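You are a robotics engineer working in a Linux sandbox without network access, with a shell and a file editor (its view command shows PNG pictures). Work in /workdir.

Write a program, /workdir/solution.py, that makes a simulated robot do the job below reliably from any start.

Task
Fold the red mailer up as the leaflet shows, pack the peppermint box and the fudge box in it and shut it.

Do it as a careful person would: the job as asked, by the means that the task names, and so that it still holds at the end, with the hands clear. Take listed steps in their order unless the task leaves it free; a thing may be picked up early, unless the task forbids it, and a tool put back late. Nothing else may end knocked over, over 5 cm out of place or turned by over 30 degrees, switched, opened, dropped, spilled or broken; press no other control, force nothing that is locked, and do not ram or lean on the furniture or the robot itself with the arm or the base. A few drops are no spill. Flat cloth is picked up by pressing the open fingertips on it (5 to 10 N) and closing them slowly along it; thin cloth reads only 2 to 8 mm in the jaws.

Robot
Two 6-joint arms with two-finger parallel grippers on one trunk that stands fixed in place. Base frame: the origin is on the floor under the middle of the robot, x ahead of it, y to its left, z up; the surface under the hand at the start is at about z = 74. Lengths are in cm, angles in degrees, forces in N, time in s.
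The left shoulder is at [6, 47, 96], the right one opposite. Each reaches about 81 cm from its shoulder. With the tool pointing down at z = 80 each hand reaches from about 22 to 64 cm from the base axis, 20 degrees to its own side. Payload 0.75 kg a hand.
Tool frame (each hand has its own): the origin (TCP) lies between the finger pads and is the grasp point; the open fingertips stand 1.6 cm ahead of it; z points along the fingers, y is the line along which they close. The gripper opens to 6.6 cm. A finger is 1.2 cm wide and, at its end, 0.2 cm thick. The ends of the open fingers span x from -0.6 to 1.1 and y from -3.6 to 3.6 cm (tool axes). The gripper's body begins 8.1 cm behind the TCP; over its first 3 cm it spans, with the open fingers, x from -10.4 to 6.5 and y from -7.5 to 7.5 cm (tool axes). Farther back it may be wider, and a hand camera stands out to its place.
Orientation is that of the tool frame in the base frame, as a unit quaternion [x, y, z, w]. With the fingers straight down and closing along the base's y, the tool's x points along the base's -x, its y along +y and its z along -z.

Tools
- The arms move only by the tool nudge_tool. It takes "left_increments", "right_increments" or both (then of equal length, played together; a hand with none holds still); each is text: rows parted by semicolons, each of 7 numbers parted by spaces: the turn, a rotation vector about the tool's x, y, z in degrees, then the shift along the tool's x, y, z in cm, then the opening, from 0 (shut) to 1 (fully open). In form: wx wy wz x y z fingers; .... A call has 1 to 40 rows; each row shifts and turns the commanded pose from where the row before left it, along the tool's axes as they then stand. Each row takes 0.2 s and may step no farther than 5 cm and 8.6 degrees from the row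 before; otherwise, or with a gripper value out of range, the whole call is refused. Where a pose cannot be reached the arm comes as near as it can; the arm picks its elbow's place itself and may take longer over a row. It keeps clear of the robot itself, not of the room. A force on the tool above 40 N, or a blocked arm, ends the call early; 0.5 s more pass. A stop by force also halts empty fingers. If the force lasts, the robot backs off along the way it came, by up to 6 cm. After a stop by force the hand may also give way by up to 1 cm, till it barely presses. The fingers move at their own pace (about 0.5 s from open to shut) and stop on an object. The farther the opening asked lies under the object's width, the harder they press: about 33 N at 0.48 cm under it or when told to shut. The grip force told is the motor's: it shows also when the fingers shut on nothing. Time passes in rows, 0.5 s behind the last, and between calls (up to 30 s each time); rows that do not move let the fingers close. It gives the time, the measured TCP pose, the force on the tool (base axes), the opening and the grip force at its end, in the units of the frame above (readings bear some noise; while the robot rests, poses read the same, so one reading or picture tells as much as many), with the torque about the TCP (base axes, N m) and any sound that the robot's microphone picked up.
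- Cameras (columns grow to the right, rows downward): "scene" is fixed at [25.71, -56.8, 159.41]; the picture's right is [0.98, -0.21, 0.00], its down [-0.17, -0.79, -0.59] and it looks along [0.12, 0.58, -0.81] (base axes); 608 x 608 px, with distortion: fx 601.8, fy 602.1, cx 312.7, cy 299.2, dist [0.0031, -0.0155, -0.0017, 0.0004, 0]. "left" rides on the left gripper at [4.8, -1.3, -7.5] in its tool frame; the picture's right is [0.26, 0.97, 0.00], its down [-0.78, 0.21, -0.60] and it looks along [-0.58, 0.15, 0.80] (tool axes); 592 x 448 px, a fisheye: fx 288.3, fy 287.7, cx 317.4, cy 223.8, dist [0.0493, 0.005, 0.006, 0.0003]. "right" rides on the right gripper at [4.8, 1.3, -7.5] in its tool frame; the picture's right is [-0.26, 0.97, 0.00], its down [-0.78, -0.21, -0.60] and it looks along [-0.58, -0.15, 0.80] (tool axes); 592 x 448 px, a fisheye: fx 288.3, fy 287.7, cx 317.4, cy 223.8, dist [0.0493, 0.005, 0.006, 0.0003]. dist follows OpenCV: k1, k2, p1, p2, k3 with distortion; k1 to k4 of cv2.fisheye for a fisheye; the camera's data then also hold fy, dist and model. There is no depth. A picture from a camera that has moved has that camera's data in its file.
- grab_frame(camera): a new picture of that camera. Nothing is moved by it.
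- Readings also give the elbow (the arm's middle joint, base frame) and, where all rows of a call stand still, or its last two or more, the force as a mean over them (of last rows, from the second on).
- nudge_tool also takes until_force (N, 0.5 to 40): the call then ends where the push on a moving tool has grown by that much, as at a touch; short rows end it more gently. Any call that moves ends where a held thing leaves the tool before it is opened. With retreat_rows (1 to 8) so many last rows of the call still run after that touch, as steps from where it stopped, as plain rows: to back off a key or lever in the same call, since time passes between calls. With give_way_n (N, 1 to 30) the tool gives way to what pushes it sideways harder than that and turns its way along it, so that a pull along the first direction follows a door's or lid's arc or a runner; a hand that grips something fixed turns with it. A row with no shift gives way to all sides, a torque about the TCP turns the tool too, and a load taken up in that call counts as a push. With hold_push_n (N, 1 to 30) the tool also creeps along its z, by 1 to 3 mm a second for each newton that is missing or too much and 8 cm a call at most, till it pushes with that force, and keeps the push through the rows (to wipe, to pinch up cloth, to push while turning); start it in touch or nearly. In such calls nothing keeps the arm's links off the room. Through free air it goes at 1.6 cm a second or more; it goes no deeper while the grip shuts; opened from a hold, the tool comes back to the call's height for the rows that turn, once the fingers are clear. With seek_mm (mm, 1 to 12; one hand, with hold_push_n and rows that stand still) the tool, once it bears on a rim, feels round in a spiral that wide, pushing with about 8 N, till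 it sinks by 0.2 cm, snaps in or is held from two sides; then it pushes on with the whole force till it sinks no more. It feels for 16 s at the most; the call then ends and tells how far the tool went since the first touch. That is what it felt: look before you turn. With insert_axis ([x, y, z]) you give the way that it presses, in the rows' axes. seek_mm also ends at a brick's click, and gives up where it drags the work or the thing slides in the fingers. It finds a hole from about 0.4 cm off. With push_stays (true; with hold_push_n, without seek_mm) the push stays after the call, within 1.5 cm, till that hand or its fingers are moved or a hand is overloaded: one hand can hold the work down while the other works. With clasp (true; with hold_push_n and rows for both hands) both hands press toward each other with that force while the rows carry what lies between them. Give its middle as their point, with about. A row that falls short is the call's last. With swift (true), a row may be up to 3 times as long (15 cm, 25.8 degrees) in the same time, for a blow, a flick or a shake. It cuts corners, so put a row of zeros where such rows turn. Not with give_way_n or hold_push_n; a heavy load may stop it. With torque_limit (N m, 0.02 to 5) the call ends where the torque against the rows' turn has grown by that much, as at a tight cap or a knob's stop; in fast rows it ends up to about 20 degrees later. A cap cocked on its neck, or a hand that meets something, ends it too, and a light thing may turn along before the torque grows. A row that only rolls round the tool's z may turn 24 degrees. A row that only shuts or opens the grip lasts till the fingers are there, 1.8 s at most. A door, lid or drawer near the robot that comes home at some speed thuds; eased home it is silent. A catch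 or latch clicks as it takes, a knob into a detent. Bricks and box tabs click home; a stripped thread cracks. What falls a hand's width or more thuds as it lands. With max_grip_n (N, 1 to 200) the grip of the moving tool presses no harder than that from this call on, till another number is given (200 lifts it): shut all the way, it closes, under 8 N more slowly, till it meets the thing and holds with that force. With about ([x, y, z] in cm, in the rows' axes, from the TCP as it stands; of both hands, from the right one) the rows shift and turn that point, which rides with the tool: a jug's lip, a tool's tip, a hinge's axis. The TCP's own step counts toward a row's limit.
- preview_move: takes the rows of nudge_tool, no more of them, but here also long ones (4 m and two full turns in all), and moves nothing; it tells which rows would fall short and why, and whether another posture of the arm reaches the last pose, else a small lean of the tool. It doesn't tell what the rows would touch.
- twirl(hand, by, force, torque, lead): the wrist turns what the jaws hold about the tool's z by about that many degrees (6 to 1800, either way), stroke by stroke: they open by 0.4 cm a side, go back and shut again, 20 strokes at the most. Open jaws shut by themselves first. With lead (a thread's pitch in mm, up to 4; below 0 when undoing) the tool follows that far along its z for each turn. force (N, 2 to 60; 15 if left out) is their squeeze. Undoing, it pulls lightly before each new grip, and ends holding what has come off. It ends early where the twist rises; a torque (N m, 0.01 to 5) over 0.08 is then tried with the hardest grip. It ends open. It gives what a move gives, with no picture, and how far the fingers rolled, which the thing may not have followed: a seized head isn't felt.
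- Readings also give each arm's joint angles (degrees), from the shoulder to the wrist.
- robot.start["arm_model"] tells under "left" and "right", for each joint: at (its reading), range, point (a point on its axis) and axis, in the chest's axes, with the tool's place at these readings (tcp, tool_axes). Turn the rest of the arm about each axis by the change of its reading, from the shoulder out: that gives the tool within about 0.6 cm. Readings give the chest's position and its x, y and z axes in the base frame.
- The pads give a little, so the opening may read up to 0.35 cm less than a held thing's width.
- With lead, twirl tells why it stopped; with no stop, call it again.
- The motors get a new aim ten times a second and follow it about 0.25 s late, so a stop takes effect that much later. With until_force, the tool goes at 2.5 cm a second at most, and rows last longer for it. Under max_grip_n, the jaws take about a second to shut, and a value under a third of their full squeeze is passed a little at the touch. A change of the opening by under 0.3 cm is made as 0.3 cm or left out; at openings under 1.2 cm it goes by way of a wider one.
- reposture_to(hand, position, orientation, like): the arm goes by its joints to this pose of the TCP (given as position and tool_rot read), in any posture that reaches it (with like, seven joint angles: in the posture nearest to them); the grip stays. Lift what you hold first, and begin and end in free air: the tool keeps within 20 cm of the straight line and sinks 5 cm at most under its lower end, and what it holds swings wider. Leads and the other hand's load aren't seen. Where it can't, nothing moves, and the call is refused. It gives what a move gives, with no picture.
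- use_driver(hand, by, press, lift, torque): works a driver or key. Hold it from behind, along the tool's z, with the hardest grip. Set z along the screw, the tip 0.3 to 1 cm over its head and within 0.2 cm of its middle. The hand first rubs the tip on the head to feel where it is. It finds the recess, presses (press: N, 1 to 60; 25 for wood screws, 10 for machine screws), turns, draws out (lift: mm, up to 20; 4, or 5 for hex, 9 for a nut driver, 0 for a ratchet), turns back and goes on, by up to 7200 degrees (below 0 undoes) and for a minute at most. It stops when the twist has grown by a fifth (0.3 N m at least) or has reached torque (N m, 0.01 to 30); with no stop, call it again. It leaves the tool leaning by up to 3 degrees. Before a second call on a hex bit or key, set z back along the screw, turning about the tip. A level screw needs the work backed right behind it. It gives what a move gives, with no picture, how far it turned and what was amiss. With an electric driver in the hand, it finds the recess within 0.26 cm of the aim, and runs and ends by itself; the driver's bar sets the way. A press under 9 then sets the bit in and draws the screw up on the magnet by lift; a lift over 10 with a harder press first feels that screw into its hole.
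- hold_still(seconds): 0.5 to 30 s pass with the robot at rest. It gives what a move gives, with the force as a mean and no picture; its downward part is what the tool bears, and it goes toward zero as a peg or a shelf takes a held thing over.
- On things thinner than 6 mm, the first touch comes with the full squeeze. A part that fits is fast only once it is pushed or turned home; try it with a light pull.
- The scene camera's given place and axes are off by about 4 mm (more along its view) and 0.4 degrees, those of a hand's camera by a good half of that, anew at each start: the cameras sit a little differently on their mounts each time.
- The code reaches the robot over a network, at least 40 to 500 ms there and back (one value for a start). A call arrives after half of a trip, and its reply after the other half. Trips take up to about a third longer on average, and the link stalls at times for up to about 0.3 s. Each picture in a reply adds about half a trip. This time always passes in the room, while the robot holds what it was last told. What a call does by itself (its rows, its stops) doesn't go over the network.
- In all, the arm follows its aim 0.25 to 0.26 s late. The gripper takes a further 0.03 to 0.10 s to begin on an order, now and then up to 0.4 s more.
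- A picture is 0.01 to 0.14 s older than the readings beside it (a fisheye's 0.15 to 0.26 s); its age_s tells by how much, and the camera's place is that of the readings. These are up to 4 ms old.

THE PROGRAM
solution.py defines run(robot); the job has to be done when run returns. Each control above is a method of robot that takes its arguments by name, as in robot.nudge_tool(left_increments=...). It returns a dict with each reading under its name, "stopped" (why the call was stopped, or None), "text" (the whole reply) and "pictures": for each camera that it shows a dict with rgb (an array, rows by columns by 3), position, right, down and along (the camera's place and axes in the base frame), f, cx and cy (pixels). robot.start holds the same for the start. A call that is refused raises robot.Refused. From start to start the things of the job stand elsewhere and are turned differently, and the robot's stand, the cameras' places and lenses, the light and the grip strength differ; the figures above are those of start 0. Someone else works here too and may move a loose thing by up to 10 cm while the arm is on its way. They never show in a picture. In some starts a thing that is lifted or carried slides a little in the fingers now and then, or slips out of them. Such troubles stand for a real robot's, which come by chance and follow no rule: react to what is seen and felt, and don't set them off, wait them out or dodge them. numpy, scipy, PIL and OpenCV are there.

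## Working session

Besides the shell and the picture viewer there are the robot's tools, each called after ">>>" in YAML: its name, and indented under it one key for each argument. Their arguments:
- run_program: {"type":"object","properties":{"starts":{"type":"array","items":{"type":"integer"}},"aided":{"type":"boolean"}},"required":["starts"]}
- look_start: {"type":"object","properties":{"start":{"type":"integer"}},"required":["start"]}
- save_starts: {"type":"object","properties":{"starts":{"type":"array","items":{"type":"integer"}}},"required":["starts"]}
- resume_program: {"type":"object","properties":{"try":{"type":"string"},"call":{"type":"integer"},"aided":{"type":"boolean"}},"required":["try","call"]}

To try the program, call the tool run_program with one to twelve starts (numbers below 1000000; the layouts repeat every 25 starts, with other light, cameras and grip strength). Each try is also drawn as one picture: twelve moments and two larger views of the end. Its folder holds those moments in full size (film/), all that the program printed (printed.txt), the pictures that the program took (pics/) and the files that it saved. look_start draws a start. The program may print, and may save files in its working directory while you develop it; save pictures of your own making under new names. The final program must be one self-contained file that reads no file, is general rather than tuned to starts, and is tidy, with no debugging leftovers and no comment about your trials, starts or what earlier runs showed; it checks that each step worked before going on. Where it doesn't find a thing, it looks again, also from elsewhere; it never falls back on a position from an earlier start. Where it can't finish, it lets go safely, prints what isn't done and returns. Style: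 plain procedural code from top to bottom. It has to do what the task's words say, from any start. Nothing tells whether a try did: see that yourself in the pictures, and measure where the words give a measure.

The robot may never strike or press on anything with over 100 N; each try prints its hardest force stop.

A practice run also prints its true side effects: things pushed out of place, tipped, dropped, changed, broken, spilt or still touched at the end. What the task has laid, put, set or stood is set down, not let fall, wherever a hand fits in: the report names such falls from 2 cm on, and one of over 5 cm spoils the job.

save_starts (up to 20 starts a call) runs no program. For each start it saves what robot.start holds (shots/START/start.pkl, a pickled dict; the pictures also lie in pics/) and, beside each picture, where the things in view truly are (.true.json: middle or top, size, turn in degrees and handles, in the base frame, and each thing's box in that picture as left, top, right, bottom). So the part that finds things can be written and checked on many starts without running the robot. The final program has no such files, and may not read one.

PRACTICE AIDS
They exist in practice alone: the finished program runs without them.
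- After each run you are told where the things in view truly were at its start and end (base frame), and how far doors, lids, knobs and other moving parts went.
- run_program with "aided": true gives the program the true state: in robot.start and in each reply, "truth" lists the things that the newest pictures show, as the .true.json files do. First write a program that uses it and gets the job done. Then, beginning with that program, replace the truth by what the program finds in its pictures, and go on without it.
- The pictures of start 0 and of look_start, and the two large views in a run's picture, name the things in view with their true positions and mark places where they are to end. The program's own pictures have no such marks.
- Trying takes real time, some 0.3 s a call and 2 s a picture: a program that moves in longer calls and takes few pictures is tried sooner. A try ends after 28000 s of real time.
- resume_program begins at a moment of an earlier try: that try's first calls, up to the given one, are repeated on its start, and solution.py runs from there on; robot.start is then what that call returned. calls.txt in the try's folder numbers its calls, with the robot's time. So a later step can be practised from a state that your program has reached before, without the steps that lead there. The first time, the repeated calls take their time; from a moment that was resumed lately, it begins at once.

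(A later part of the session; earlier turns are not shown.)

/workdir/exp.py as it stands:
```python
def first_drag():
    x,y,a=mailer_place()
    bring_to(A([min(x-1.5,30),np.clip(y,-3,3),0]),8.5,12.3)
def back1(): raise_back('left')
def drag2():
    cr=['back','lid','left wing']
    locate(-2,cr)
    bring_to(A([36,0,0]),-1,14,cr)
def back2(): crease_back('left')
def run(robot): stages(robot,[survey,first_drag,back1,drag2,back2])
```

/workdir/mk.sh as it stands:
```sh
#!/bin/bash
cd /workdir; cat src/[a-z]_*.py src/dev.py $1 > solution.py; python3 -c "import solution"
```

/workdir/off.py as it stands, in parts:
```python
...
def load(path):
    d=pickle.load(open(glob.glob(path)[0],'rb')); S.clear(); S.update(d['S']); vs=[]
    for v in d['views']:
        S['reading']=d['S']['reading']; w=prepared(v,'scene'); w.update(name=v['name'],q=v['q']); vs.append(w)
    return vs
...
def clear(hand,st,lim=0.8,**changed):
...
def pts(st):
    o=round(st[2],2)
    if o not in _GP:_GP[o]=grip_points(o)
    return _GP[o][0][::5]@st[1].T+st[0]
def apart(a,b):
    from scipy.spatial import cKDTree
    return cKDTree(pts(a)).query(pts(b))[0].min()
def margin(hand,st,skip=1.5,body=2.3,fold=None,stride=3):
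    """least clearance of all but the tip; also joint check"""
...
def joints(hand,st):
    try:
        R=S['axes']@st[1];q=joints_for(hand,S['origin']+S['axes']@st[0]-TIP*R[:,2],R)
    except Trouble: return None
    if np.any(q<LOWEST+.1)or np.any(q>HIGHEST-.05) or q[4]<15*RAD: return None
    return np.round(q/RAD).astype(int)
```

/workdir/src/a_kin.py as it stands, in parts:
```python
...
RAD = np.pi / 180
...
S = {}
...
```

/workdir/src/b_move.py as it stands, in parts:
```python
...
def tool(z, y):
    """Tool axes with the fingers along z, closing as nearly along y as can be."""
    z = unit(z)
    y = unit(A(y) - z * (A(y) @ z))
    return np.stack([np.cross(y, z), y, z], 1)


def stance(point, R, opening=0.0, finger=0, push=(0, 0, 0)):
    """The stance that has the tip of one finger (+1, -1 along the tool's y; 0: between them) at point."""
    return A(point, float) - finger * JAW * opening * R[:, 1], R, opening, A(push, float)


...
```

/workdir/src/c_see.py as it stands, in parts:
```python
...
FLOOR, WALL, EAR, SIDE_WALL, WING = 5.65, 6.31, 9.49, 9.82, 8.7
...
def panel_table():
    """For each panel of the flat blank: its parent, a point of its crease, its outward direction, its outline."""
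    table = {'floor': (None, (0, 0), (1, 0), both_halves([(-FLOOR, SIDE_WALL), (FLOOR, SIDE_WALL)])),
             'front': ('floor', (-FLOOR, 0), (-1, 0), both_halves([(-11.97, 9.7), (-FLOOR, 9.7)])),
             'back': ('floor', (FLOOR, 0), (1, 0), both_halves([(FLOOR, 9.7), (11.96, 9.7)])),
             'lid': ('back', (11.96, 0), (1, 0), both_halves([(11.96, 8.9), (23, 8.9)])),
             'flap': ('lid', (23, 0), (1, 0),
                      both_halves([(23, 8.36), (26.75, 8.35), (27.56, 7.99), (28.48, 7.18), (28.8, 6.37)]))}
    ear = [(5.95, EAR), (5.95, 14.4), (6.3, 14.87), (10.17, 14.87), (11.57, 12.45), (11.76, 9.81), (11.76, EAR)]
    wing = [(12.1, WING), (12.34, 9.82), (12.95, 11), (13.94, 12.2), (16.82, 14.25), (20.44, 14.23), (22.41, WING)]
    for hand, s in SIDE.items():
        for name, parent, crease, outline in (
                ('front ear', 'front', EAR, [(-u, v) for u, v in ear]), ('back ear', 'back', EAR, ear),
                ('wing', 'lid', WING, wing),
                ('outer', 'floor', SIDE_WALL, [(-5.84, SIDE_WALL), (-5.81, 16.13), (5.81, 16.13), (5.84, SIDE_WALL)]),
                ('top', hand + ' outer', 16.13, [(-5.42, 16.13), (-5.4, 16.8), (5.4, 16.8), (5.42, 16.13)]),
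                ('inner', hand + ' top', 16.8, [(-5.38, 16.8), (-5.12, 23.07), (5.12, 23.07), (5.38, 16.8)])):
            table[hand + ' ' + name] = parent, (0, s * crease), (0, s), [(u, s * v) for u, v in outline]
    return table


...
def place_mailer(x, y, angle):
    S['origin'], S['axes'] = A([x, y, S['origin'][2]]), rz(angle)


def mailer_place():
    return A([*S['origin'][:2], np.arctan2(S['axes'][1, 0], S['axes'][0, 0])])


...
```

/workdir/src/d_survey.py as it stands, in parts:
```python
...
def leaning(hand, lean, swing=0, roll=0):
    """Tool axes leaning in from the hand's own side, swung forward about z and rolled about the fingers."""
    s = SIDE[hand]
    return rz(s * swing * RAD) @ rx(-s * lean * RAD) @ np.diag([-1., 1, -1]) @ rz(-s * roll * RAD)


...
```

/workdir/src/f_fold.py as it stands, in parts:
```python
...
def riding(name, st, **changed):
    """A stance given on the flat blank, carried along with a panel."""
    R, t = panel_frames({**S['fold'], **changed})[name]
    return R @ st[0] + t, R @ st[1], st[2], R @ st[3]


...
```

```bash
cd /workdir && cat src/e_hold.py src/f_fold.py src/dev.py off.py
```

```text
# ---------------------------------------------------------------- holding and dragging the mailer
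UP = A([0., 0, 1])


def shifted(st, by, push=(0, 0, 0), opening=None):
    return st[0] + by, st[1], st[2] if opening is None else opening, A(push, float)


def press_down(force, **stances):
    """Sets shut fingertips down on their points from above and keeps them pressed there."""
    move(**{hand: shifted(st, 1.2 * UP) for hand, st in stances.items()})
    move(step=0.3, **{hand: shifted(st, 0.45 * UP) for hand, st in stances.items()})
    move(step=0.1, **{hand: shifted(st, -0.1 * UP) for hand, st in stances.items()})
    return move(step=0.05, **{hand: pressing(hand, -force * UP) for hand in stances})


def lift_off(*hands, by=3):
    move(step=0.5, **{hand: [shifted(where(hand), 0 * UP), shifted(where(hand), UP)] for hand in hands})
    move(**{hand: shifted(aimed(hand), (by - 1) * UP) for hand in hands})


def drag(goal, u, v):
    """Slides the mailer to a place (x, y, angle) under two fingertips that start at u on its middle line."""
    place = mailer_place()
    press_down(7, **{hand: stance([u, SIDE[hand] * v, CARD + 0.05], S['axes'].T @ leaning(hand, 25))
                     for hand in HANDS})
    paths = {}
    for hand in HANDS:
        p, R, opening, push = aimed(hand)
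        paths[hand] = []
        for x, y, angle in np.linspace(place, goal, 6)[1:]:
            there = A([x, y, S['origin'][2]]) + rz(angle) @ p
            paths[hand].append((S['axes'].T @ (there - S['origin']), R, opening, push))
    move(step=0.8, **paths)
    lift_off(*HANDS)
    place_mailer(*goal)


def locate(u=0, creases=()):
    """Looks at the mailer from both sides and fits its place."""
    move(**{hand: stance([u, SIDE[hand] * 13, 14], S['axes'].T @ leaning(hand, 20), 1) for hand in HANDS})
    views = look(*HANDS)
    agree = fit_mailer(views, creases)
    belief('located %.2f' % agree); state('   ', [])
    keep('locate', views)
    return agree


def bring_to(goal, u, v, creases=()):
    for attempt in range(3):
        miss = np.abs(mailer_place() - goal)
        if np.all(miss < [1.2, 1.5, 4 * RAD]):
            return
        drag(goal, u, v)
        locate(u, creases)


# ---------------------------------------------------------------- folding
def other(hand):
    return HANDS[1 - HANDS.index(hand)]


def hold(hand, u, v, lean=40, swing=0):
    return press_down(8, **{hand: stance([u, v, CARD + 0.1], leaning(hand, lean, swing))})


def raise_edge(hand, edge, outward, radius, R, angle=52):
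    """Lifts a flat panel: one fingertip, set on the table, closes onto the cut edge and carries it up."""
    edge, outward = A([*edge, 0.]), A([*outward, 0.])
    finger = np.sign(R[:, 1] @ outward)
    outside = edge + 0.55 * outward

    def tip(point, opening=0.9, push=(0, 0, 0)):
        return shifted(stance(point, R, 0.9, finger), 0, push, opening)
    for attempt in range(3):
        move(**{hand: tip(outside + 1.5 * UP)})
        settle(hand, tries=1)
        move(step=0.3, **{hand: tip(outside + 0.6 * UP)})
        move(step=0.1, **{hand: tip(outside - 0.25 * UP)})
        move(squeeze=7, **{hand: shifted(aimed(hand), 0, opening=0)})
        state('closed', [hand])
        arc = []
        for a in np.linspace(0, angle, 14)[1:] * RAD:
            ray = np.cos(a) * outward + np.sin(a) * UP
            arc.append(tip(outside + radius * (ray - outward) - 0.2 * a * ray, 0, -6 * ray))
        move(step=0.16, **{hand: arc})
        held = S['reading'][hand + '_width'] > 2
        state('arc', [hand])
        move(squeeze=200, **{hand: shifted(aimed(hand), 0, opening=1)})
        move(step=1, **{hand: shifted(aimed(hand), (radius / 2 + 1) * outward)})
        state('released', [])
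        if held:
            return
    raise Trouble('an edge of the blank would not lift')


def riding(name, st, **changed):
    """A stance given on the flat blank, carried along with a panel."""
    R, t = panel_frames({**S['fold'], **changed})[name]
    return R @ st[0] + t, R @ st[1], st[2], R @ st[3]


def raise_back(hand):
    s, wing = SIDE[hand], hand + ' wing'
    hold(other(hand), 18.6, -s * 3)
    raise_edge(hand, (18.6, s * 14.25), (0, s), 5.5, leaning(hand, 7))
    R = leaning(hand, 47)
    under = lambda angle, r: stance(on_panel(wing, (18.6, s * (WING + r), 0), **{wing: angle}), R, 0.6, s)
    move(**{hand: [under(20, 8), under(7, 7)]})
    move(step=0.8, **{hand: [under(8, 5), under(20, 4.4), under(33, 3.9), under(43, 3.5)]})

    def grip(back, tilt, pivot):
        R = tool([-np.sin(pivot * RAD), -s * np.cos(pivot * RAD), 0], [0, 0, -s])
        return riding(wing, stance((18.6, s * 12.2, CARD / 2), R), back=back, **{wing: tilt})
    move(step=0.4, **{hand: grip(0, 43, 0)})
    state('pinched')
    lift_off(other(hand))
    hold(other(hand), -2, -s * 7, 48)
    keys = A([(0, 43, 0), (30, 40, 18), (60, 30, 42), (85, 18, 62), (105, 9, 74)])
    for a, b in zip(keys, keys[1:]):
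        move(step=1, **{hand: [grip(*k) for k in np.linspace(a, b, 7)[1:]]})
        look('scene'); state('raised %d' % b[0])
    wait(3)
    move(step=1, **{hand: [grip(*k) for k in (*np.linspace(keys[4], keys[3], 5), *np.linspace(keys[3], keys[2], 6))]})
    move(**{hand: shifted(aimed(hand), 0 * UP, opening=0.8)})
    move(step=1, **{hand: shifted(aimed(hand), -5 * aimed(hand)[1][:, 2])})
    lift_off(other(hand))
    S['fold'].update({'back': 48, wing: 18})
    look('scene'); state('let go')


def fork(hand, wall, angle, opening, slant, tilt, roll, inset=8.2, radius=5.2):
    """The gripper astride a wall's side edge, the tip of one finger on the wall's outer face."""
    s, way = SIDE[hand], PANELS[wall][2][0]
    slant, tilt, roll = A([slant, tilt, roll]) * RAD
    out, across = A([way * np.sin(slant), s * np.cos(slant), 0]), A([way * np.cos(slant), -s * np.sin(slant), 0])
    z = np.sin(tilt) * UP - np.cos(tilt) * out
    y = np.cos(roll) * (np.sin(tilt) * out + np.cos(tilt) * UP) + np.sin(roll) * across
    return riding(wall, stance((way * (FLOOR + radius), s * inset, 0), tool(z, -s * y), opening, s), **{wall: angle})


def crease_back(hand):
    s, start, helper = SIDE[hand], S['fold']['back'], other(hand)
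    press_down(12, **{helper: stance([-1, -s * 17.3, CARD + 0.05], leaning(helper, 28, 0, 90), 1)})
    keys = A([(30, 25, 5, 0), (50, 25, 10, 0), (75, 25, 20, -5), (95, 18, 38, -12), (115, 10, 58, -10), (135, 4, 76, -2),
              (150, 0, 85, 3), (170, 0, 90, 5)])

    def at(angle):
        return fork(hand, 'back', angle, 1, *[np.interp(angle, keys[:, 0], column) for column in keys.T[1:]], 7.5, 8)
    first = shifted(at(start), s * 1.0 * at(start)[1][:, 1])
    move(**{hand: [shifted(first, -9 * first[1][:, 2] + 5 * UP), shifted(first, -8 * first[1][:, 2])]})
    move(step=1.2, **{hand: first})
    state('forked')
    for a, b in ((start, 90), (90, 125), (125, 150), (150, 168)):
        move(step=1, **{hand: [at(angle) for angle in np.linspace(a, b, 7)]})
        look('scene'); state('pushed %d' % b)
    wait(3)
    move(step=1, **{hand: [at(angle) for angle in np.linspace(168, 70, 16)]})
    move(step=1.2, **{hand: shifted(aimed(hand), -9 * aimed(hand)[1][:, 2])})
    lift_off(helper)
    S['fold']['back'] = 88
    look('scene'); state('let go')


import os, pickle, glob, time
SH={'red mailer front wall':'F','red mailer back wall':'B','red mailer lid':'L','red mailer tuck flap':'T'}
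for s_,a_ in(('left','l'),('right','r')):
    for n_,b_ in (('front ear','fe'),('back ear','be'),('outer wall','o'),('wall top','t'),('inner wall','i'),('lid wing','w')): SH[f'red mailer {s_} {n_}']=a_+b_
np.set_printoptions(precision=2,suppress=True,linewidth=200)
def note(*a):
    with open('log.txt','a') as f: print(*a,file=f)
def note_picture(reply):
    if 'truth' in reply: S['reading']['truth']=reply['truth']
def state(tag,hands=HANDS):
    s=''
    for t in sorted(S['reading'].get('truth',[]),key=lambda t:SH.get(t['name'],'')):
        if t['name']=='red mailer':
            p=S['axes'].T@(A(t['centre'])-S['origin']); s=f"M({p[0]:.1f},{p[1]:.1f},{p[2]:.1f},y{t['yaw']+90-mailer_place()[2]/RAD:.0f},t{t['tilt']:.0f}) "+s
        elif t['name'] in SH and abs(t['now'])>0.9: s+=f"{SH[t['name']]}={t['now']:.0f} "
    for h in hands:
        p=where(h)[0]; e=p-aimed(h)[0]; f=S['axes'].T@A(S['reading'][h+'_wrist_force'])
        s+=f"|{h[0]} {p[0]:.1f},{p[1]:.1f},{p[2]:.1f} e{e[0]:.1f},{e[1]:.1f},{e[2]:.1f} f{np.linalg.norm(f):.0f} "
        if S['arm'][h]['opening']<0.05 and S['reading'][h+'_width']>0.05: s+=f"w{S['reading'][h+'_width']:.2f} "
    note(tag,s)
class Counter:
    def __init__(self,robot,n): self.r=robot; self.n=n; self.start=robot.start; self.Refused=robot.Refused
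    def __getattr__(self,k):
        def f(**kw):
            self.n+=1; return getattr(self.r,k)(**kw)
        return f
def stages(robot,steps):
    first=0
    if robot.start['clock']>0:
        for f in sorted(glob.glob('/workdir/runs/*/ck_%.1f.pkl'%robot.start['clock']))[::-1]:
            d=pickle.load(open(f,'rb'))
            if np.allclose(d['S']['reading']['left_position'],robot.start['left_position'],atol=0.06): break
        else: raise SystemExit('no checkpoint')
        S.update(d['S']); S['robot']=Counter(robot,d['n']); first=[s.__name__ for s in steps].index(d['name'])+1
    else: set_up(Counter(robot,0))
    for s in steps[first:]:
        try: s()
        except Trouble as e: note('TROUBLE',e); return
        S['reading'].update(S['robot'].hold_still(seconds=0.5)); S['reading'].pop('pictures',None)
        pickle.dump(dict(S={k:v for k,v in S.items() if k!='robot'},n=S['robot'].n,name=s.__name__),open('ck_%.1f.pkl'%S['reading']['clock'],'wb'))
        state('== %s done, call %d, t=%.0f'%(s.__name__,S['robot'].n,S['reading']['clock']))

MY={'front':'F','back':'B','lid':'L','flap':'T'}
for s_,a_ in(('left','l'),('right','r')):
    for n_,b_ in (('front ear','fe'),('back ear','be'),('outer','o'),('top','t'),('inner','i'),('wing','w')): MY[f'{s_} {n_}']=a_+b_
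def belief(tag):
    note(tag,'place',mailer_place()/[1,1,RAD],' '.join(f'{MY[k]}={v:.0f}' for k,v in S['fold'].items() if abs(v)>0.9))
def true_fold():
    inv={v:k for k,v in MY.items()}
    return {inv[SH[t['name']]]:t['now'] for t in S['reading'].get('truth',[]) if t['name'] in SH}
def overlay(view,name=None):
    im=np.ascontiguousarray(view['rgb'][...,::-1]); p,R=camera_at_mailer(view)
    for q in pixels(view,(rim_points(S['fold'])[0]-p)@R):
        if np.all(np.abs(q)<2000): cv2.circle(im,(int(round(q[0])),int(round(q[1]))),0,(0,255,255),-1)
    for q in (view['edges'][1] if 'edges' in view else []): cv2.circle(im,(int(round(q[0])),int(round(q[1]))),1,(255,80,0),-1)
    if name: cv2.imwrite(name,im)
    return im
def keep(tag,views):
    pickle.dump(dict(S={k:v for k,v in S.items() if k!='robot'},views=[{k:v for k,v in w.items() if k not in('red','light','votes')} for w in views]),open('v_%s_%.0f.pkl'%(tag.replace(' ','_'),S['reading']['clock']),'wb'))
import pickle,glob,json
from solution import *
import solution
def load(path):
    d=pickle.load(open(glob.glob(path)[0],'rb')); S.clear(); S.update(d['S']); vs=[]
    for v in d['views']:
        S['reading']=d['S']['reading']; w=prepared(v,'scene'); w.update(name=v['name'],q=v['q']); vs.append(w)
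    return vs
def true_place(n):
    T={t['name']:t for t in json.load(open(f'/workdir/shots/{n}/pics/000_scene.true.json'))['things']}
    c=A(T['red mailer']['centre'][:2]); P=[];Q=[]
    inv={v:k for k,v in MY.items()}
    for k,t in T.items():
        if 'handles' in t and 'flap' not in k:
            nm=inv[SH[k]]; s=SIDE[nm.split()[0]]
            Q.append((0,s*22.23) if 'inner' in nm else (18.63,s*13.3) if 'wing' in nm else (8.28 if 'back' in nm else -8.28,s*13.94)); P.append(t['handles'][0][:2])
    P=A(P)-c;Q=A(Q); a=np.arctan2((Q[:,0]*P[:,1]-Q[:,1]*P[:,0]).sum(),(P*Q).sum())
    return A([*c,a])

# ---- gripper clearance checker (tool axes, origin at the mid tip)
def _box(x0,x1,y0,y1,d0,d1,h=0.7):
    g=np.stack(np.meshgrid(*[np.linspace(a,b,int(abs(b-a)/h)+2) for a,b in((x0,x1),(y0,y1),(-d0,-d1))]),-1).reshape(-1,3)
    return g
def grip_points(o):
    P=[];N=[]
    for f in(1,-1):
        for d in np.arange(0,9.7,0.25):
            w=min(0.5+0.315*d,2.85);t=min(0.2+0.4*d,2.4)
            for x in np.linspace(-w,w,int(2*w/0.3)+2):
                for y in np.linspace(0,t,int(t/0.3)+2): P.append((x,f*(JAW*o+y),-d));N.append('f%+d'%f)
    for n,b in(('rail',(-3,3,-7.5,7.5,9.7,12.7)),('body',(-3,3,-4,4,12.7,22)),('cam',(3,6.5,-3,3,9,12.5)),('big',(-10.4,-3,-2.5,2.5,10,15))):
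        g=_box(*b);P+=list(g);N+=[n]*len(g)
    return A(P),A(N)
_GP={}
def clear(hand,st,lim=0.8,**changed):
    o=round(st[2],2)
    if o not in _GP:_GP[o]=grip_points(o)
    L,N=_GP[o];P=L@st[1].T+st[0];out=[]
    fr=panel_frames({**S['fold'],**changed})
    for name in PANELS:
        R,t=fr[name];Q=(P-t)@R;dz=np.abs(Q[:,2]-.15)-.15;i=np.flatnonzero(dz<lim)
        if not len(i):continue
        poly=A(PANELS[name][3]);a=poly;b=np.roll(poly,-1,0);e=b-a;q=Q[i,:2][:,None]-a
        tt=np.clip((q*e).sum(-1)/(e*e).sum(-1),0,1);de=np.linalg.norm(q-tt[...,None]*e,axis=-1).min(1)
        cr=e[:,0]*q[...,1]-e[:,1]*q[...,0];ins=(cr>=0).all(1)|(cr<=0).all(1)
        d=np.where(ins,dz[i],np.hypot(de,np.maximum(dz[i],0)))
        if d.min()<lim:
            j=i[d<max(d.min(),0)+0.03];k=j[np.argmin(L[j,2])]
            out.append('%s %.1f(%s d%.1f)'%(MY.get(name,name),d.min(),N[k],-L[k,2]))
    k=P[:,2].argmin()
    if P[k,2]<lim:out.append('table %.1f(%s d%.1f)'%(P[k,2],N[k],-L[k,2]))
    B=P@S['axes'].T+S['origin'];m=np.maximum(B[:,0]-17,B[:,2]-83)
    if m.min()<2:out.append('platform %.1f(%s)'%(m.min(),N[m.argmin()]))
    try:
        R=S['axes']@st[1];q=np.round(joints_for(hand,S['origin']+S['axes']@st[0]-TIP*R[:,2],R)/RAD).astype(int)
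        bad=np.any(q*RAD<LOWEST)or np.any(q*RAD>HIGHEST)
        out.append('q'+str(q.tolist())+(' BAD' if bad else ''))
    except Trouble: out.append('UNREACHABLE')
    return '; '.join(out)
def pts(st):
    o=round(st[2],2)
    if o not in _GP:_GP[o]=grip_points(o)
    return _GP[o][0][::5]@st[1].T+st[0]
def apart(a,b):
    from scipy.spatial import cKDTree
    return cKDTree(pts(a)).query(pts(b))[0].min()
def margin(hand,st,skip=1.5,body=2.3,fold=None,stride=3):
    """least clearance of all but the tip; also joint check"""
    o=round(st[2],2)
    if o not in _GP:_GP[o]=grip_points(o)
    L,N=_GP[o];L=L[::stride];L=L[L[:,2]<-skip];P=L@st[1].T+st[0]
    best=min((P[:,2]-np.where(L[:,2]<-8.9,body,0)).min(),3)
    B=P@S['axes'].T+S['origin'];best=min(best,np.maximum(B[:,0]-17,B[:,2]-83).min()-1)
    fr=panel_frames({**S['fold'],**(fold or {})})
    for name in PANELS:
        R,t=fr[name];Q=(P-t)@R;dz=np.abs(Q[:,2]-.15)-.15;i=np.flatnonzero(dz<best)
        if not len(i):continue
        poly=A(PANELS[name][3]);a=poly;b=np.roll(poly,-1,0);e=b-a;q=Q[i,:2][:,None]-a
        tt=np.clip((q*e).sum(-1)/(e*e).sum(-1),0,1);de=np.linalg.norm(q-tt[...,None]*e,axis=-1).min(1)
        cr=e[:,0]*q[...,1]-e[:,1]*q[...,0];ins=(cr>=0).all(1)|(cr<=0).all(1)
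        best=min(best,np.where(ins,dz[i],np.hypot(de,np.maximum(dz[i],0))).min())
    return best
def joints(hand,st):
    try:
        R=S['axes']@st[1];q=joints_for(hand,S['origin']+S['axes']@st[0]-TIP*R[:,2],R)
    except Trouble: return None
    if np.any(q<LOWEST+.1)or np.any(q>HIGHEST-.05) or q[4]<15*RAD: return None
    return np.round(q/RAD).astype(int)
```

View /workdir/start0/pics/000_scene.png

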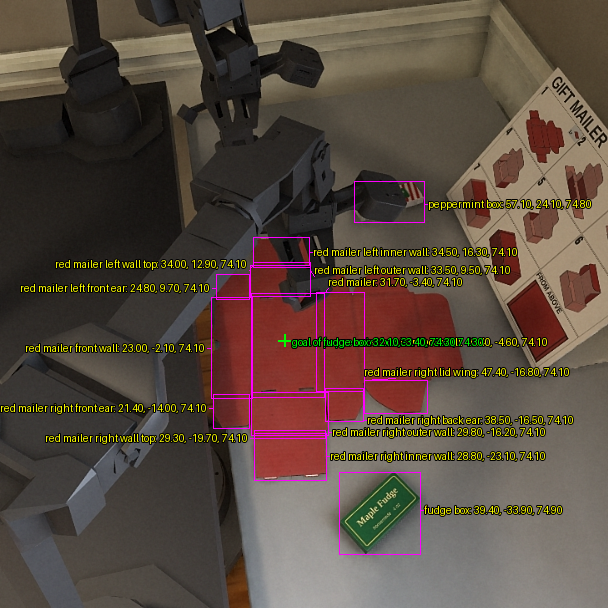

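```bash
cd /workdir && ls runs | tail -12; ls pics | head -50; cat runs/026_start7/log.txt; python3 -c "
import json
d=json.load(open('shots/7/pics/000_scene.true.json'))
for t in d['things']: print(t)
" | cut -c1-420; nproc; free -g; python3 -c "import mujoco" 
```

```text
017_start22
018_start13
018_start18
018_start22
019_start7
020_start7
021_start7
022_start7
023_start7
024_start7
025_start7
026_start7
all_scene.png
leaf.png
rect.png
t.png
forked M(0.2,0.0,0.2,y0,t0) B=47 lw=19 rbe=-1 rfe=1 |l 9.7,7.7,7.3 e-0.2,-0.1,-0.2 f13 |r -0.5,-17.1,0.6 e0.1,0.0,-0.1 f15 
pushed 90 M(0.1,0.0,0.4,y1,t1) B=88 lw=19 rbe=-1 rfe=1 |l 3.2,9.3,8.2 e0.1,-0.0,-0.0 f16 |r -0.5,-17.1,0.6 e0.1,0.1,-0.1 f14 
pushed 125 M(-0.2,0.1,0.1,y1,t0) L=1 lw=19 rbe=-1 rfe=1 |l 0.4,10.5,6.2 e0.3,-0.0,0.1 f6 |r -0.5,-17.1,0.6 e0.1,0.1,-0.1 f13 
pushed 150 M(-0.2,0.1,0.1,y1,t0) lbe=-7 lw=19 rbe=-7 rfe=1 |l -0.9,10.7,4.9 e0.6,-0.1,0.8 f19 |r -0.5,-17.1,0.5 e0.1,0.1,-0.1 f13 
pushed 168 M(-0.2,0.1,0.1,y1,t0) lbe=-24 lw=19 rbe=-24 rfe=1 |l -1.5,10.6,4.2 e0.9,-0.2,2.2 f13 |r -0.5,-17.1,0.5 e0.2,0.1,-0.1 f13 
let go M(-0.2,-0.0,0.2,y1,t0) lbe=-13 lw=18 rbe=-13 rfe=1 |l 9.4,16.1,11.3 e-0.1,-0.2,-0.0 f8 |r -0.4,-17.2,3.7 e0.0,-0.1,0.1 f12 
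== back2 done, call 127, t=217 M(-0.2,-0.0,0.2,y1,t0) lbe=-13 lw=18 rbe=-13 rfe=1 |l 9.5,16.1,11.4 e-0.0,-0.2,0.1 f7 |r -0.4,-17.2,3.7 e0.0,-0.1,0.1 f12 
{'name': 'red mailer', 'centre': [35.3, -4.2, 74.1], 'size': [19.6, 11.3, 0.3], 'yaw': -81.0, 'tilt': 0, 'foot_top_z': [74.0, 74.3], 'box': [130, 312, 302, 448]}
{'name': 'peppermint box', 'centre': [45.3, 26.8, 74.8], 'size': [13.5, 4.8, 1.7], 'yaw': -57.0, 'tilt': 0, 'foot_top_z': [74.0, 75.7], 'box': [155, 197, 248, 245]}
{'name': 'red mailer inside', 'top': [35.7, -4.2, 74.3], 'size': [15.2, 8.6], 'yaw': -81.0}
{'name': 'fudge box', 'centre': [53.4, -30.3, 74.9], 'size': [10.5, 5.2, 1.8], 'yaw': 10.0, 'tilt': 0, 'foot_top_z': [74.0, 75.8], 'box': [418, 429, 531, 520]}
{'name': 'red mailer right wall top', 'centre': [38.0, -20.5, 74.1], 'moves': 'turns', 'axis': [-0.99, -0.16, 0.0], 'pivot': [37.9, -20.1, 74.1], 'now': 0.0, 'shut_open': [90.0, 0.0], 'box': [249, 437, 338, 490]}
{'name': 'red mailer right inner wall', 'centre': [38.6, -23.9, 74.1], 'handles': [[38.9, -26.2, 74.1]], 'moves': 'turns', 'axis': [-0.99, -0.16, 0.0], 'pivot': [38.0, -20.8, 74.1], 'now': 0.0, 'shut_open': [90.0, 0.0], 'box': [252, 441, 372, 530]}
{'name': 'red mailer right outer wall', 'centre': [37.4, -17.1, 74.1], 'moves': 'turns', 'axis': [-0.99, -0.16, 0.0], 'pivot': [36.9, -13.9, 74.1], 'now': -0.0, 'shut_open': [90.0, 0.0], 'box': [214, 402, 338, 488]}
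{'name': 'red mailer right front ear', 'centre': [28.7, -17.5, 74.1], 'handles': [[29.4, -19.3, 74.1]], 'moves': 'turns', 'axis': [-0.99, -0.16, 0.0], 'pivot': [28.1, -15.0, 74.1], 'now': -0.0, 'shut_open': [90.0, 0.0], 'box': [161, 446, 234, 499]}
{'name': 'red mailer right back ear', 'centre': [45.8, -14.7, 74.1], 'handles': [[45.7, -16.6, 74.1]], 'moves': 'turns', 'axis': [-0.99, -0.16, 0.0], 'pivot': [45.6, -12.1, 74.1], 'now': 0.0, 'shut_open': [90.0, 0.0], 'box': [303, 378, 361, 426]}
{'name': 'red mailer left front ear', 'centre': [24.8, 6.2, 74.1], 'handles': [[24.9, 8.2, 74.1]], 'moves': 'turns', 'axis': [0.99, 0.16, 0.0], 'pivot': [25.0, 3.7, 74.1], 'now': -0.0, 'shut_open': [90.0, 0.0], 'box': [77, 327, 130, 368]}
{'name': 'red mailer left wall top', 'centre': [32.6, 12.0, 74.1], 'moves': 'turns', 'axis': [0.99, 0.16, 0.0], 'pivot': [32.7, 11.7, 74.1], 'now': 0.0, 'shut_open': [90.0, 0.0], 'box': [109, 287, 186, 319]}
{'name': 'red mailer left outer wall', 'centre': [33.2, 8.6, 74.1], 'moves': 'turns', 'axis': [0.99, 0.16, 0.0], 'pivot': [33.7, 5.5, 74.1], 'now': -0.0, 'shut_open': [90.0, 0.0], 'box': [108, 288, 212, 347]}
{'name': 'red mailer left inner wall', 'centre': [32.0, 15.4, 74.1], 'handles': [[31.7, 17.7, 74.1]], 'moves': 'turns', 'axis': [0.99, 0.16, 0.0], 'pivot': [32.6, 12.4, 74.1], 'now': 0.0, 'shut_open': [90.0, 0.0], 'box': [91, 265, 184, 317]}
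{'name': 'red mailer front wall', 'centre': [26.6, -5.7, 74.1], 'moves': 'turns', 'axis': [-0.16, 0.99, 0.0], 'pivot': [29.7, -5.2, 74.1], 'now': 0.0, 'shut_open': [90.0, 0.0], 'box': [83, 348, 212, 473]}
{'name': 'red mailer left back ear', 'centre': [41.9, 9.0, 74.1], 'handles': [[41.2, 10.9, 74.1]], 'moves': 'turns', 'axis': [0.99, 0.16, 0.0], 'pivot': [42.5, 6.6, 74.1], 'now': 0.0, 'shut_open': [90.0, 0.0], 'box': [197, 281, 254, 312]}
{'name': 'red mailer back wall', 'centre': [44.0, -2.8, 74.1], 'moves': 'turns', 'axis': [0.16, -0.99, 0.0], 'pivot': [40.9, -3.3, 74.1], 'now': -0.0, 'shut_open': [90.0, 0.0], 'box': [214, 296, 345, 401]}
2
               total        used        free      shared  buff/cache   available
Mem:               3           0           3           0           0           3
Swap:              0           0           0
```

View /workdir/pics/leaf.png

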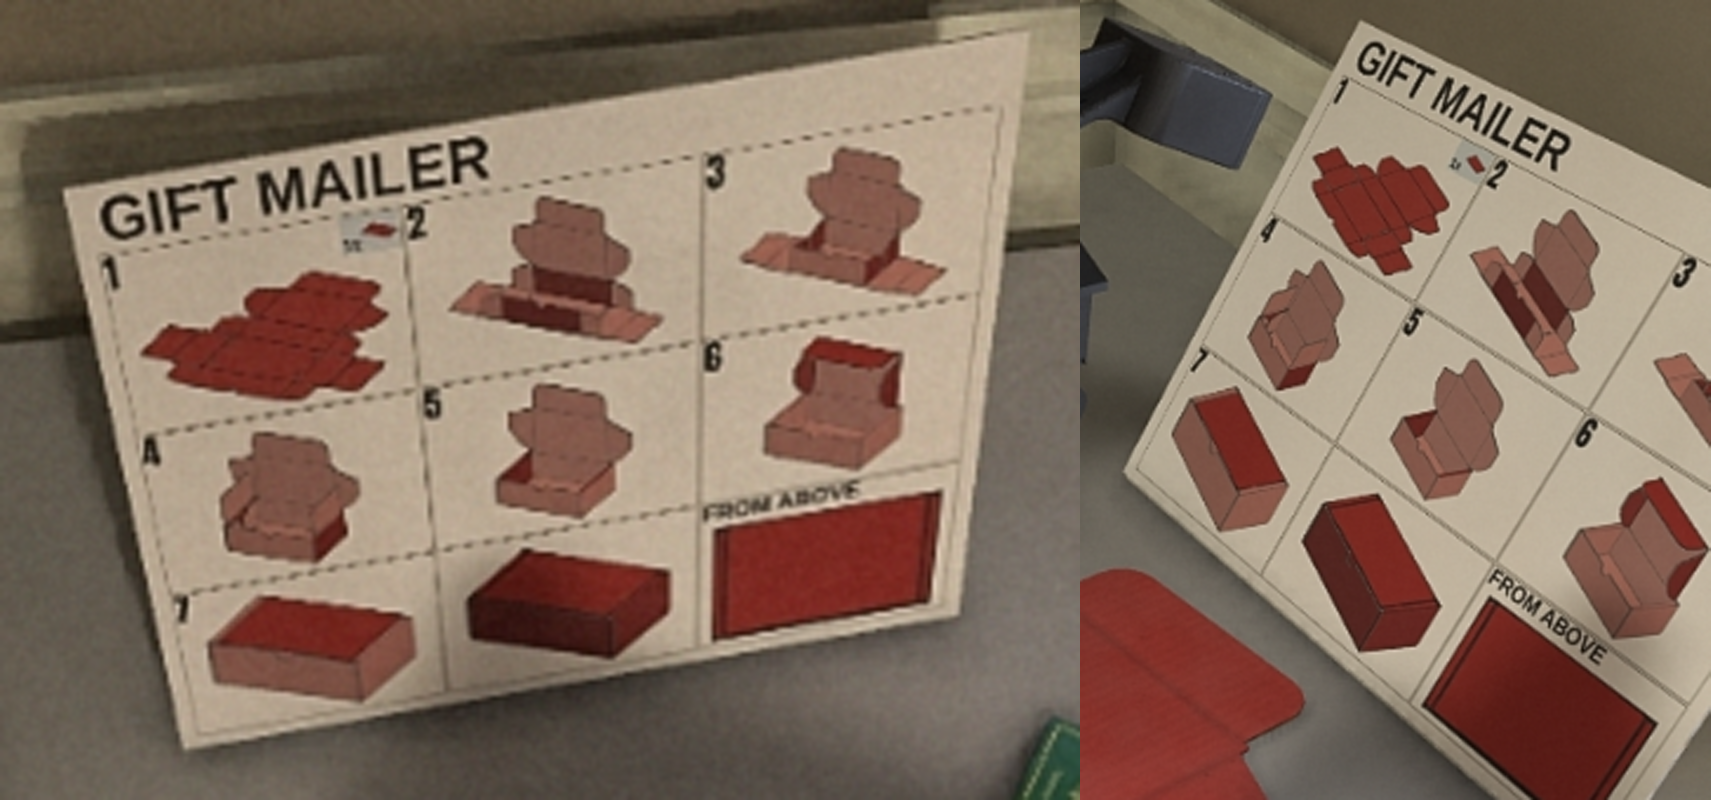

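```bash
cd /workdir && python3 -c "import mujoco; print(mujoco.__version__)"; pip list 2>/dev/null | head -40; ls runs/026_start7 runs/026_start7/pics | head -40; cat runs/026_start7/printed.txt | tail -30
```

```text
3.10.0
runs/026_start7:
calls.txt
ck_216.8.pkl
film
film.png
log.txt
pics
printed.txt
solution.py

runs/026_start7/pics:
137_scene.json
137_scene.png
140_scene.json
140_scene.png
143_scene.json
143_scene.png
146_scene.json
146_scene.png
154_scene.json
154_scene.png
```

```bash
cd /workdir
cat > t.py <<'E'
from off import *
load('runs/025_start7/v_locate*')
print(mailer_place(),S['fold']['back'])
S['fold']['back']=47
for X in (35.5,37):
  place_mailer(X,0,0)
  for lean in (0,10):
    R=tool([np.sin(7*RAD),-np.sin(lean*RAD),-1],[-1,0,0])
    for hl,hs,hr in ((45,0,0),(45,0,90),(45,20,0)):
        H=stance([4,2.5,.35],leaning('right',hl,hs,hr))
        print('X',X,'lean',lean,'holder',hl,hs,hr,clear('right',H))
        for p,o,a in (((-12.5,2.5,0),.9,0),((-9.9,2.5,4.4),.45,48),((-4.3,2.5,4.2),.45,110)):
            st=stance(p,R,o,1)
            print('   ',a,clear('left',st,front=a),'apart %.1f'%apart(st,H))
E
python3 t.py
```

```text
[31.4  -3.34  0.05] 48.12917689185916
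X 35.5 lean 0 holder 45 0 0 floor -0.1(f-1 d0.2); B 0.1(rail d9.7); L -0.1(big d14.4); rbe 0.1(rail d9.7); rw -0.1(big d15.0); table 0.2(f-1 d0.0); q[46, 50, 85, 74, 31, -16]
    0 F 0.4(f-1 d0.0); table -0.0(f+1 d0.0); platform 0.3(rail); q[69, 41, 87, -9, 49, 164] apart 3.3
    48 F 0.0(f+1 d0.2); q[67, 37, 85, -8, 55, 162] apart 3.9
    110 F -0.0(f+1 d0.0); q[62, 42, 78, -7, 58, 155] apart 1.6
X 35.5 lean 0 holder 45 0 90 floor -0.1(f+1 d0.5); B 0.4(rail d9.7); L -0.1(rail d12.1); rbe -0.1(big d11.2); rw 0.3(rail d12.7); ro -0.1(big d10.0); table -0.0(f+1 d0.0); q[46, 50, 85, 74, 31, 74]
    0 F 0.4(f-1 d0.0); table -0.0(f+1 d0.0); platform 0.3(rail); q[69, 41, 87, -9, 49, 164] apart 3.2
    48 F 0.0(f+1 d0.2); q[67, 37, 85, -8, 55, 162] apart 4.2
    110 F -0.0(f+1 d0.0); q[62, 42, 78, -7, 58, 155] apart 1.5
X 35.5 lean 0 holder 45 20 0 floor -0.1(f-1 d0.2); L 0.0(big d10.0); rw -0.1(big d10.0); table 0.2(f-1 d0.0); q[51, 46, 94, 103, 14, -27]
    0 F 0.4(f-1 d0.0); table -0.0(f+1 d0.0); platform 0.3(rail); q[69, 41, 87, -9, 49, 164] apart 1.5
    48 F 0.0(f+1 d0.2); q[67, 37, 85, -8, 55, 162] apart 1.8
    110 F -0.0(f+1 d0.0); q[62, 42, 78, -7, 58, 155] apart 0.5
X 35.5 lean 10 holder 45 0 0 floor -0.1(f-1 d0.2); B 0.1(rail d9.7); L -0.1(big d14.4); rbe 0.1(rail d9.7); rw -0.1(big d15.0); table 0.2(f-1 d0.0); q[46, 50, 85, 74, 31, -16]
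    0 F 0.3(f-1 d0.0); table -0.1(f+1 d0.0); platform 0.3(rail); q[67, 37, 97, -4, 34, 161] apart 4.8
    48 F -0.0(f+1 d0.5); q[66, 32, 96, -3, 40, 159] apart 4.8
    110 F -0.1(f+1 d0.0); q[59, 37, 88, -1, 43, 151] apart 2.0
X 35.5 lean 10 holder 45 0 90 floor -0.1(f+1 d0.5); B 0.4(rail d9.7); L -0.1(rail d12.1); rbe -0.1(big d11.2); rw 0.3(rail d12.7); ro -0.1(big d10.0); table -0.0(f+1 d0.0); q[46, 50, 85, 74, 31, 74]
    0 F 0.3(f-1 d0.0); table -0.1(f+1 d0.0); platform 0.3(rail); q[67, 37, 97, -4, 34, 161] apart 4.6
    48 F -0.0(f+1 d0.5); q[66, 32, 96, -3, 40, 159] apart 5.1
    110 F -0.1(f+1 d0.0); q[59, 37, 88, -1, 43, 151] apart 2.0
X 35.5 lean 10 holder 45 20 0 floor -0.1(f-1 d0.2); L 0.0(big d10.0); rw -0.1(big d10.0); table 0.2(f-1 d0.0); q[51, 46, 94, 103, 14, -27]
    0 F 0.3(f-1 d0.0); table -0.1(f+1 d0.0); platform 0.3(rail); q[67, 37, 97, -4, 34, 161] apart 2.5
    48 F -0.0(f+1 d0.5); q[66, 32, 96, -3, 40, 159] apart 2.5
    110 F -0.1(f+1 d0.0); q[59, 37, 88, -1, 43, 151] apart 0.9
X 37 lean 0 holder 45 0 0 floor -0.1(f-1 d0.2); B 0.1(rail d9.7); L -0.1(big d14.4); rbe 0.1(rail d9.7); rw -0.1(big d15.0); table 0.2(f-1 d0.0); q[44, 51, 82, 71, 32, -13]
    0 F 0.4(f-1 d0.0); table -0.0(f+1 d0.0); platform 1.7(rail); q[67, 42, 86, -8, 50, 162] apart 3.3
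    48 F 0.0(f+1 d0.2); q[66, 38, 84, -8, 55, 160] apart 3.9
    110 F -0.0(f+1 d0.0); q[60, 43, 75, -7, 59, 154] apart 1.6
X 37 lean 0 holder 45 0 90 floor -0.1(f+1 d0.5); B 0.4(rail d9.7); L -0.1(rail d12.1); rbe -0.1(big d11.2); rw 0.3(rail d12.7); ro -0.1(big d10.0); table -0.0(f+1 d0.0); q[44, 51, 82, 71, 32, 77]
    0 F 0.4(f-1 d0.0); table -0.0(f+1 d0.0); platform 1.7(rail); q[67, 42, 86, -8, 50, 162] apart 3.2
    48 F 0.0(f+1 d0.2); q[66, 38, 84, -8, 55, 160] apart 4.2
    110 F -0.0(f+1 d0.0); q[60, 43, 75, -7, 59, 154] apart 1.5
X 37 lean 0 holder 45 20 0 floor -0.1(f-1 d0.2); L 0.0(big d10.0); rw -0.1(big d10.0); table 0.2(f-1 d0.0); q[50, 47, 91, 95, 14, -20]
    0 F 0.4(f-1 d0.0); table -0.0(f+1 d0.0); platform 1.7(rail); q[67, 42, 86, -8, 50, 162] apart 1.5
    48 F 0.0(f+1 d0.2); q[66, 38, 84, -8, 55, 160] apart 1.8
    110 F -0.0(f+1 d0.0); q[60, 43, 75, -7, 59, 154] apart 0.5
X 37 lean 10 holder 45 0 0 floor -0.1(f-1 d0.2); B 0.1(rail d9.7); L -0.1(big d14.4); rbe 0.1(rail d9.7); rw -0.1(big d15.0); table 0.2(f-1 d0.0); q[44, 51, 82, 71, 32, -13]
    0 F 0.3(f-1 d0.0); table -0.1(f+1 d0.0); platform 1.6(rail); q[65, 38, 96, -4, 35, 159] apart 4.8
    48 F -0.0(f+1 d0.5); q[64, 33, 94, -3, 41, 156] apart 4.8
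    110 F -0.1(f+1 d0.0); q[58, 38, 86, -1, 45, 149] apart 2.0
X 37 lean 10 holder 45 0 90 floor -0.1(f+1 d0.5); B 0.4(rail d9.7); L -0.1(rail d12.1); rbe -0.1(big d11.2); rw 0.3(rail d12.7); ro -0.1(big d10.0); table -0.0(f+1 d0.0); q[44, 51, 82, 71, 32, 77]
    0 F 0.3(f-1 d0.0); table -0.1(f+1 d0.0); platform 1.6(rail); q[65, 38, 96, -4, 35, 159] apart 4.6
    48 F -0.0(f+1 d0.5); q[64, 33, 94, -3, 41, 156] apart 5.1
    110 F -0.1(f+1 d0.0); q[58, 38, 86, -1, 45, 149] apart 2.0
X 37 lean 10 holder 45 20 0 floor -0.1(f-1 d0.2); L 0.0(big d10.0); rw -0.1(big d10.0); table 0.2(f-1 d0.0); q[50, 47, 91, 95, 14, -20]
    0 F 0.3(f-1 d0.0); table -0.1(f+1 d0.0); platform 1.6(rail); q[65, 38, 96, -4, 35, 159] apart 2.5
    48 F -0.0(f+1 d0.5); q[64, 33, 94, -3, 41, 156] apart 2.5
    110 F -0.1(f+1 d0.0); q[58, 38, 86, -1, 45, 149] apart 0.9
```

```bash
cd /workdir && cat > t.py <<'E'
from off import *
import itertools
load('runs/025_start7/v_locate*')
S['fold']['back']=50
place_mailer(37,0,0)
res=[]
V=2.5
hs={}
for u,hl,hw,hr in itertools.product((0,1,2,3),(20,27,35,42),(-15,0,15),(0,45,70,90,120)):
    H=stance([u,V,.35],leaning('right',hl,hw,hr))
    if joints('right',H) is None: continue
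    m=margin('right',H,body=0.5,fold={'front':100})
    if m>1.0: hs[u,hl,hw,hr]=(H,m)
print(len(hs))
from scipy.spatial import cKDTree
for lean in (0,10,20,28,35):
    R=tool([np.sin(7*RAD),-np.sin(lean*RAD),-np.cos(lean*RAD)],[-1,0,0])
    sts=[stance(p,R,o,1) for p,o in (((-12.5,V,0),.9),((-9.9,V,4.4),.45),((-5.1,V,4.3),.45))]
    T=cKDTree(np.vstack([pts(s) for s in sts]))
    print(lean,clear('left',sts[0]))
    r=sorted([(min(m,T.query(pts(H))[0].min()),m,k) for k,(H,m) in hs.items()])[::-1][:4]
    print([(round(a,1),round(m,1),k) for a,m,k in r])
E
python3 t.py
```

```text
35
0 F 0.4(f-1 d0.0); table -0.0(f+1 d0.0); platform 1.7(rail); q[67, 42, 86, -8, 50, 162]
[(np.float64(0.3), np.float64(1.3), (3, 20, 0, 90)), (np.float64(0.3), np.float64(1.1), (3, 27, 0, 90)), (np.float64(0.1), np.float64(1.1), (3, 27, 15, 90)), (np.float64(0.1), np.float64(1.3), (2, 20, -15, 90))]
10 F 0.3(f-1 d0.0); table -0.1(f+1 d0.0); platform 1.6(rail); q[65, 38, 96, -4, 35, 159]
[(np.float64(0.8), np.float64(1.1), (3, 27, 0, 90)), (np.float64(0.3), np.float64(1.1), (2, 27, 0, 90)), (np.float64(0.3), np.float64(1.3), (3, 20, 0, 90)), (np.float64(0.2), np.float64(1.1), (3, 27, 15, 90))]
20 floor 0.8(f-1 d0.2); F 0.2(f-1 d0.0); table -0.2(f+1 d0.0); platform 1.5(rail); q[63, 35, 105, 8, 20, 147]
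[(np.float64(0.9), np.float64(1.3), (3, 20, 0, 90)), (np.float64(0.8), np.float64(1.1), (3, 27, 15, 90)), (np.float64(0.7), np.float64(1.1), (3, 27, 0, 90)), (np.float64(0.3), np.float64(1.2), (1, 20, -15, 120))]
28 floor 0.8(f-1 d0.2); F 0.1(f-1 d0.0); table -0.3(f+1 d0.0); platform 1.5(rail); q[61, 34, 111, 42, 10, 113]
[(np.float64(1.1), np.float64(1.1), (3, 27, 0, 90)), (np.float64(0.8), np.float64(1.1), (3, 27, 15, 90)), (np.float64(0.7), np.float64(1.2), (1, 20, -15, 120)), (np.float64(0.6), np.float64(1.3), (3, 20, 0, 90))]
35 floor 0.7(f-1 d0.5); F 0.0(f-1 d0.0); table -0.3(f+1 d0.0); platform 1.5(rail); q[60, 34, 115, 107, 11, 48]
[(np.float64(1.2), np.float64(1.2), (2, 20, -15, 120)), (np.float64(1.1), np.float64(1.1), (3, 27, 15, 90)), (np.float64(1.1), np.float64(1.1), (3, 27, 0, 90)), (np.float64(1.1), np.float64(1.3), (3, 20, 15, 90))]
```

```bash
cd /workdir
python3 - <<'E'
import re
p='src/c_see.py'; s=open(p).read()
s=s.replace("'floor': (None, (0, 0), (1, 0),","'floor': (None, (FLOOR, 0), (-1, 0),")
open(p,'w').write(s)
E
./mk.sh exp.py; cat > t.py <<'E'
from off import *
import itertools
load('runs/019_start7/v_locate*')
print(mailer_place())
for X in (26,30):
 for flip in (1,-1):
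  for psi in (0,20):
    print('X',X,'flip',flip,'psi',psi)
    for t,a,dx,back in ((45,0,0,7),(45,0,0,0),(25,55,.6,0),(4,90,1,0),(4,112,1,0)):
        place_mailer(X+dx*(36-X),0,0)
        R=tool([np.cos(psi*RAD),np.sin(psi*RAD),0],[0,0,flip])
        st=riding('front',stance((-8.8-back,-4,.15),R,1 if back else 0),floor=t,front=a)
        print('  ',t,a,clear('right',st,2,floor=t,front=a,back=50))
E
python3 t.py
```

```text
[30.75 -3.22  0.04]
X 26 flip 1 psi 0
   45 0 q[96, 25, 98, -48, 72, -152]
   45 0 F -0.1(f+1 d3.0); q[90, 30, 100, -53, 63, -149]
   25 55 F -0.1(f+1 d3.0); q[68, 31, 90, -11, 56, 164]
   4 90 F -0.1(f+1 d3.0); q[59, 41, 79, 4, 62, 147]
   4 112 F -0.1(f+1 d3.0); q[51, 54, 58, 20, 85, 136]
X 26 flip 1 psi 20
   45 0 q[96, 15, 117, -65, 50, -137]
   45 0 F -0.1(f+1 d4.0); platform 1.8(rail); q[88, 21, 119, -77, 42, -128]
   25 55 F -0.1(f+1 d4.0); q[64, 22, 109, 0, 27, 152]
   4 90 F -0.1(f+1 d4.0); q[54, 33, 98, 25, 38, 126]
   4 112 F -0.1(f+1 d4.0); q[46, 44, 81, 37, 63, 121]
X 26 flip -1 psi 0
   45 0 q[96, 25, 98, -48, 72, 28]
   45 0 F -0.1(f+1 d3.0); q[90, 30, 100, -53, 63, 31]
   25 55 F -0.1(f+1 d3.0); q[68, 31, 90, -11, 56, -16]
   4 90 F -0.1(f+1 d3.0); q[59, 41, 79, 4, 62, -33]
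   4 112 F -0.1(f+1 d3.0); q[51, 54, 58, 20, 85, -44]
X 26 flip -1 psi 20
   45 0 q[96, 15, 117, -65, 50, 43]
   45 0 F -0.1(f+1 d4.0); platform 1.8(rail); q[88, 21, 119, -77, 42, 52]
   25 55 F -0.1(f+1 d4.0); q[64, 22, 109, 0, 27, -28]
   4 90 F -0.1(f+1 d4.0); q[54, 33, 98, 25, 38, -54]
   4 112 F -0.1(f+1 d4.0); q[46, 44, 81, 37, 63, -59]
X 30 flip 1 psi 0
   45 0 q[91, 24, 99, -50, 68, -155]
   45 0 F -0.1(f+1 d3.0); q[84, 30, 100, -55, 59, -152]
   25 55 F -0.1(f+1 d3.0); q[66, 32, 88, -11, 56, 162]
   4 90 F -0.1(f+1 d3.0); q[59, 41, 79, 4, 62, 147]
   4 112 F -0.1(f+1 d3.0); q[51, 54, 58, 20, 85, 136]
X 30 flip 1 psi 20
   45 0 q[90, 14, 117, -68, 46, -139]
   45 0 F -0.1(f+1 d4.0); platform 1.8(rail); q[82, 22, 118, -81, 38, -129]
   25 55 F -0.1(f+1 d4.0); q[62, 23, 107, 2, 28, 149]
   4 90 F -0.1(f+1 d4.0); q[54, 33, 98, 25, 38, 126]
   4 112 F -0.1(f+1 d4.0); q[46, 44, 81, 37, 63, 121]
X 30 flip -1 psi 0
   45 0 q[91, 24, 99, -50, 68, 25]
   45 0 F -0.1(f+1 d3.0); q[84, 30, 100, -55, 59, 28]
   25 55 F -0.1(f+1 d3.0); q[66, 32, 88, -11, 56, -18]
   4 90 F -0.1(f+1 d3.0); q[59, 41, 79, 4, 62, -33]
   4 112 F -0.1(f+1 d3.0); q[51, 54, 58, 20, 85, -44]
X 30 flip -1 psi 20
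   45 0 q[90, 14, 117, -68, 46, 41]
   45 0 F -0.1(f+1 d4.0); platform 1.8(rail); q[82, 22, 118, -81, 38, 51]
   25 55 F -0.1(f+1 d4.0); q[62, 23, 107, 2, 28, -31]
   4 90 F -0.1(f+1 d4.0); q[54, 33, 98, 25, 38, -54]
   4 112 F -0.1(f+1 d4.0); q[46, 44, 81, 37, 63, -59]
```

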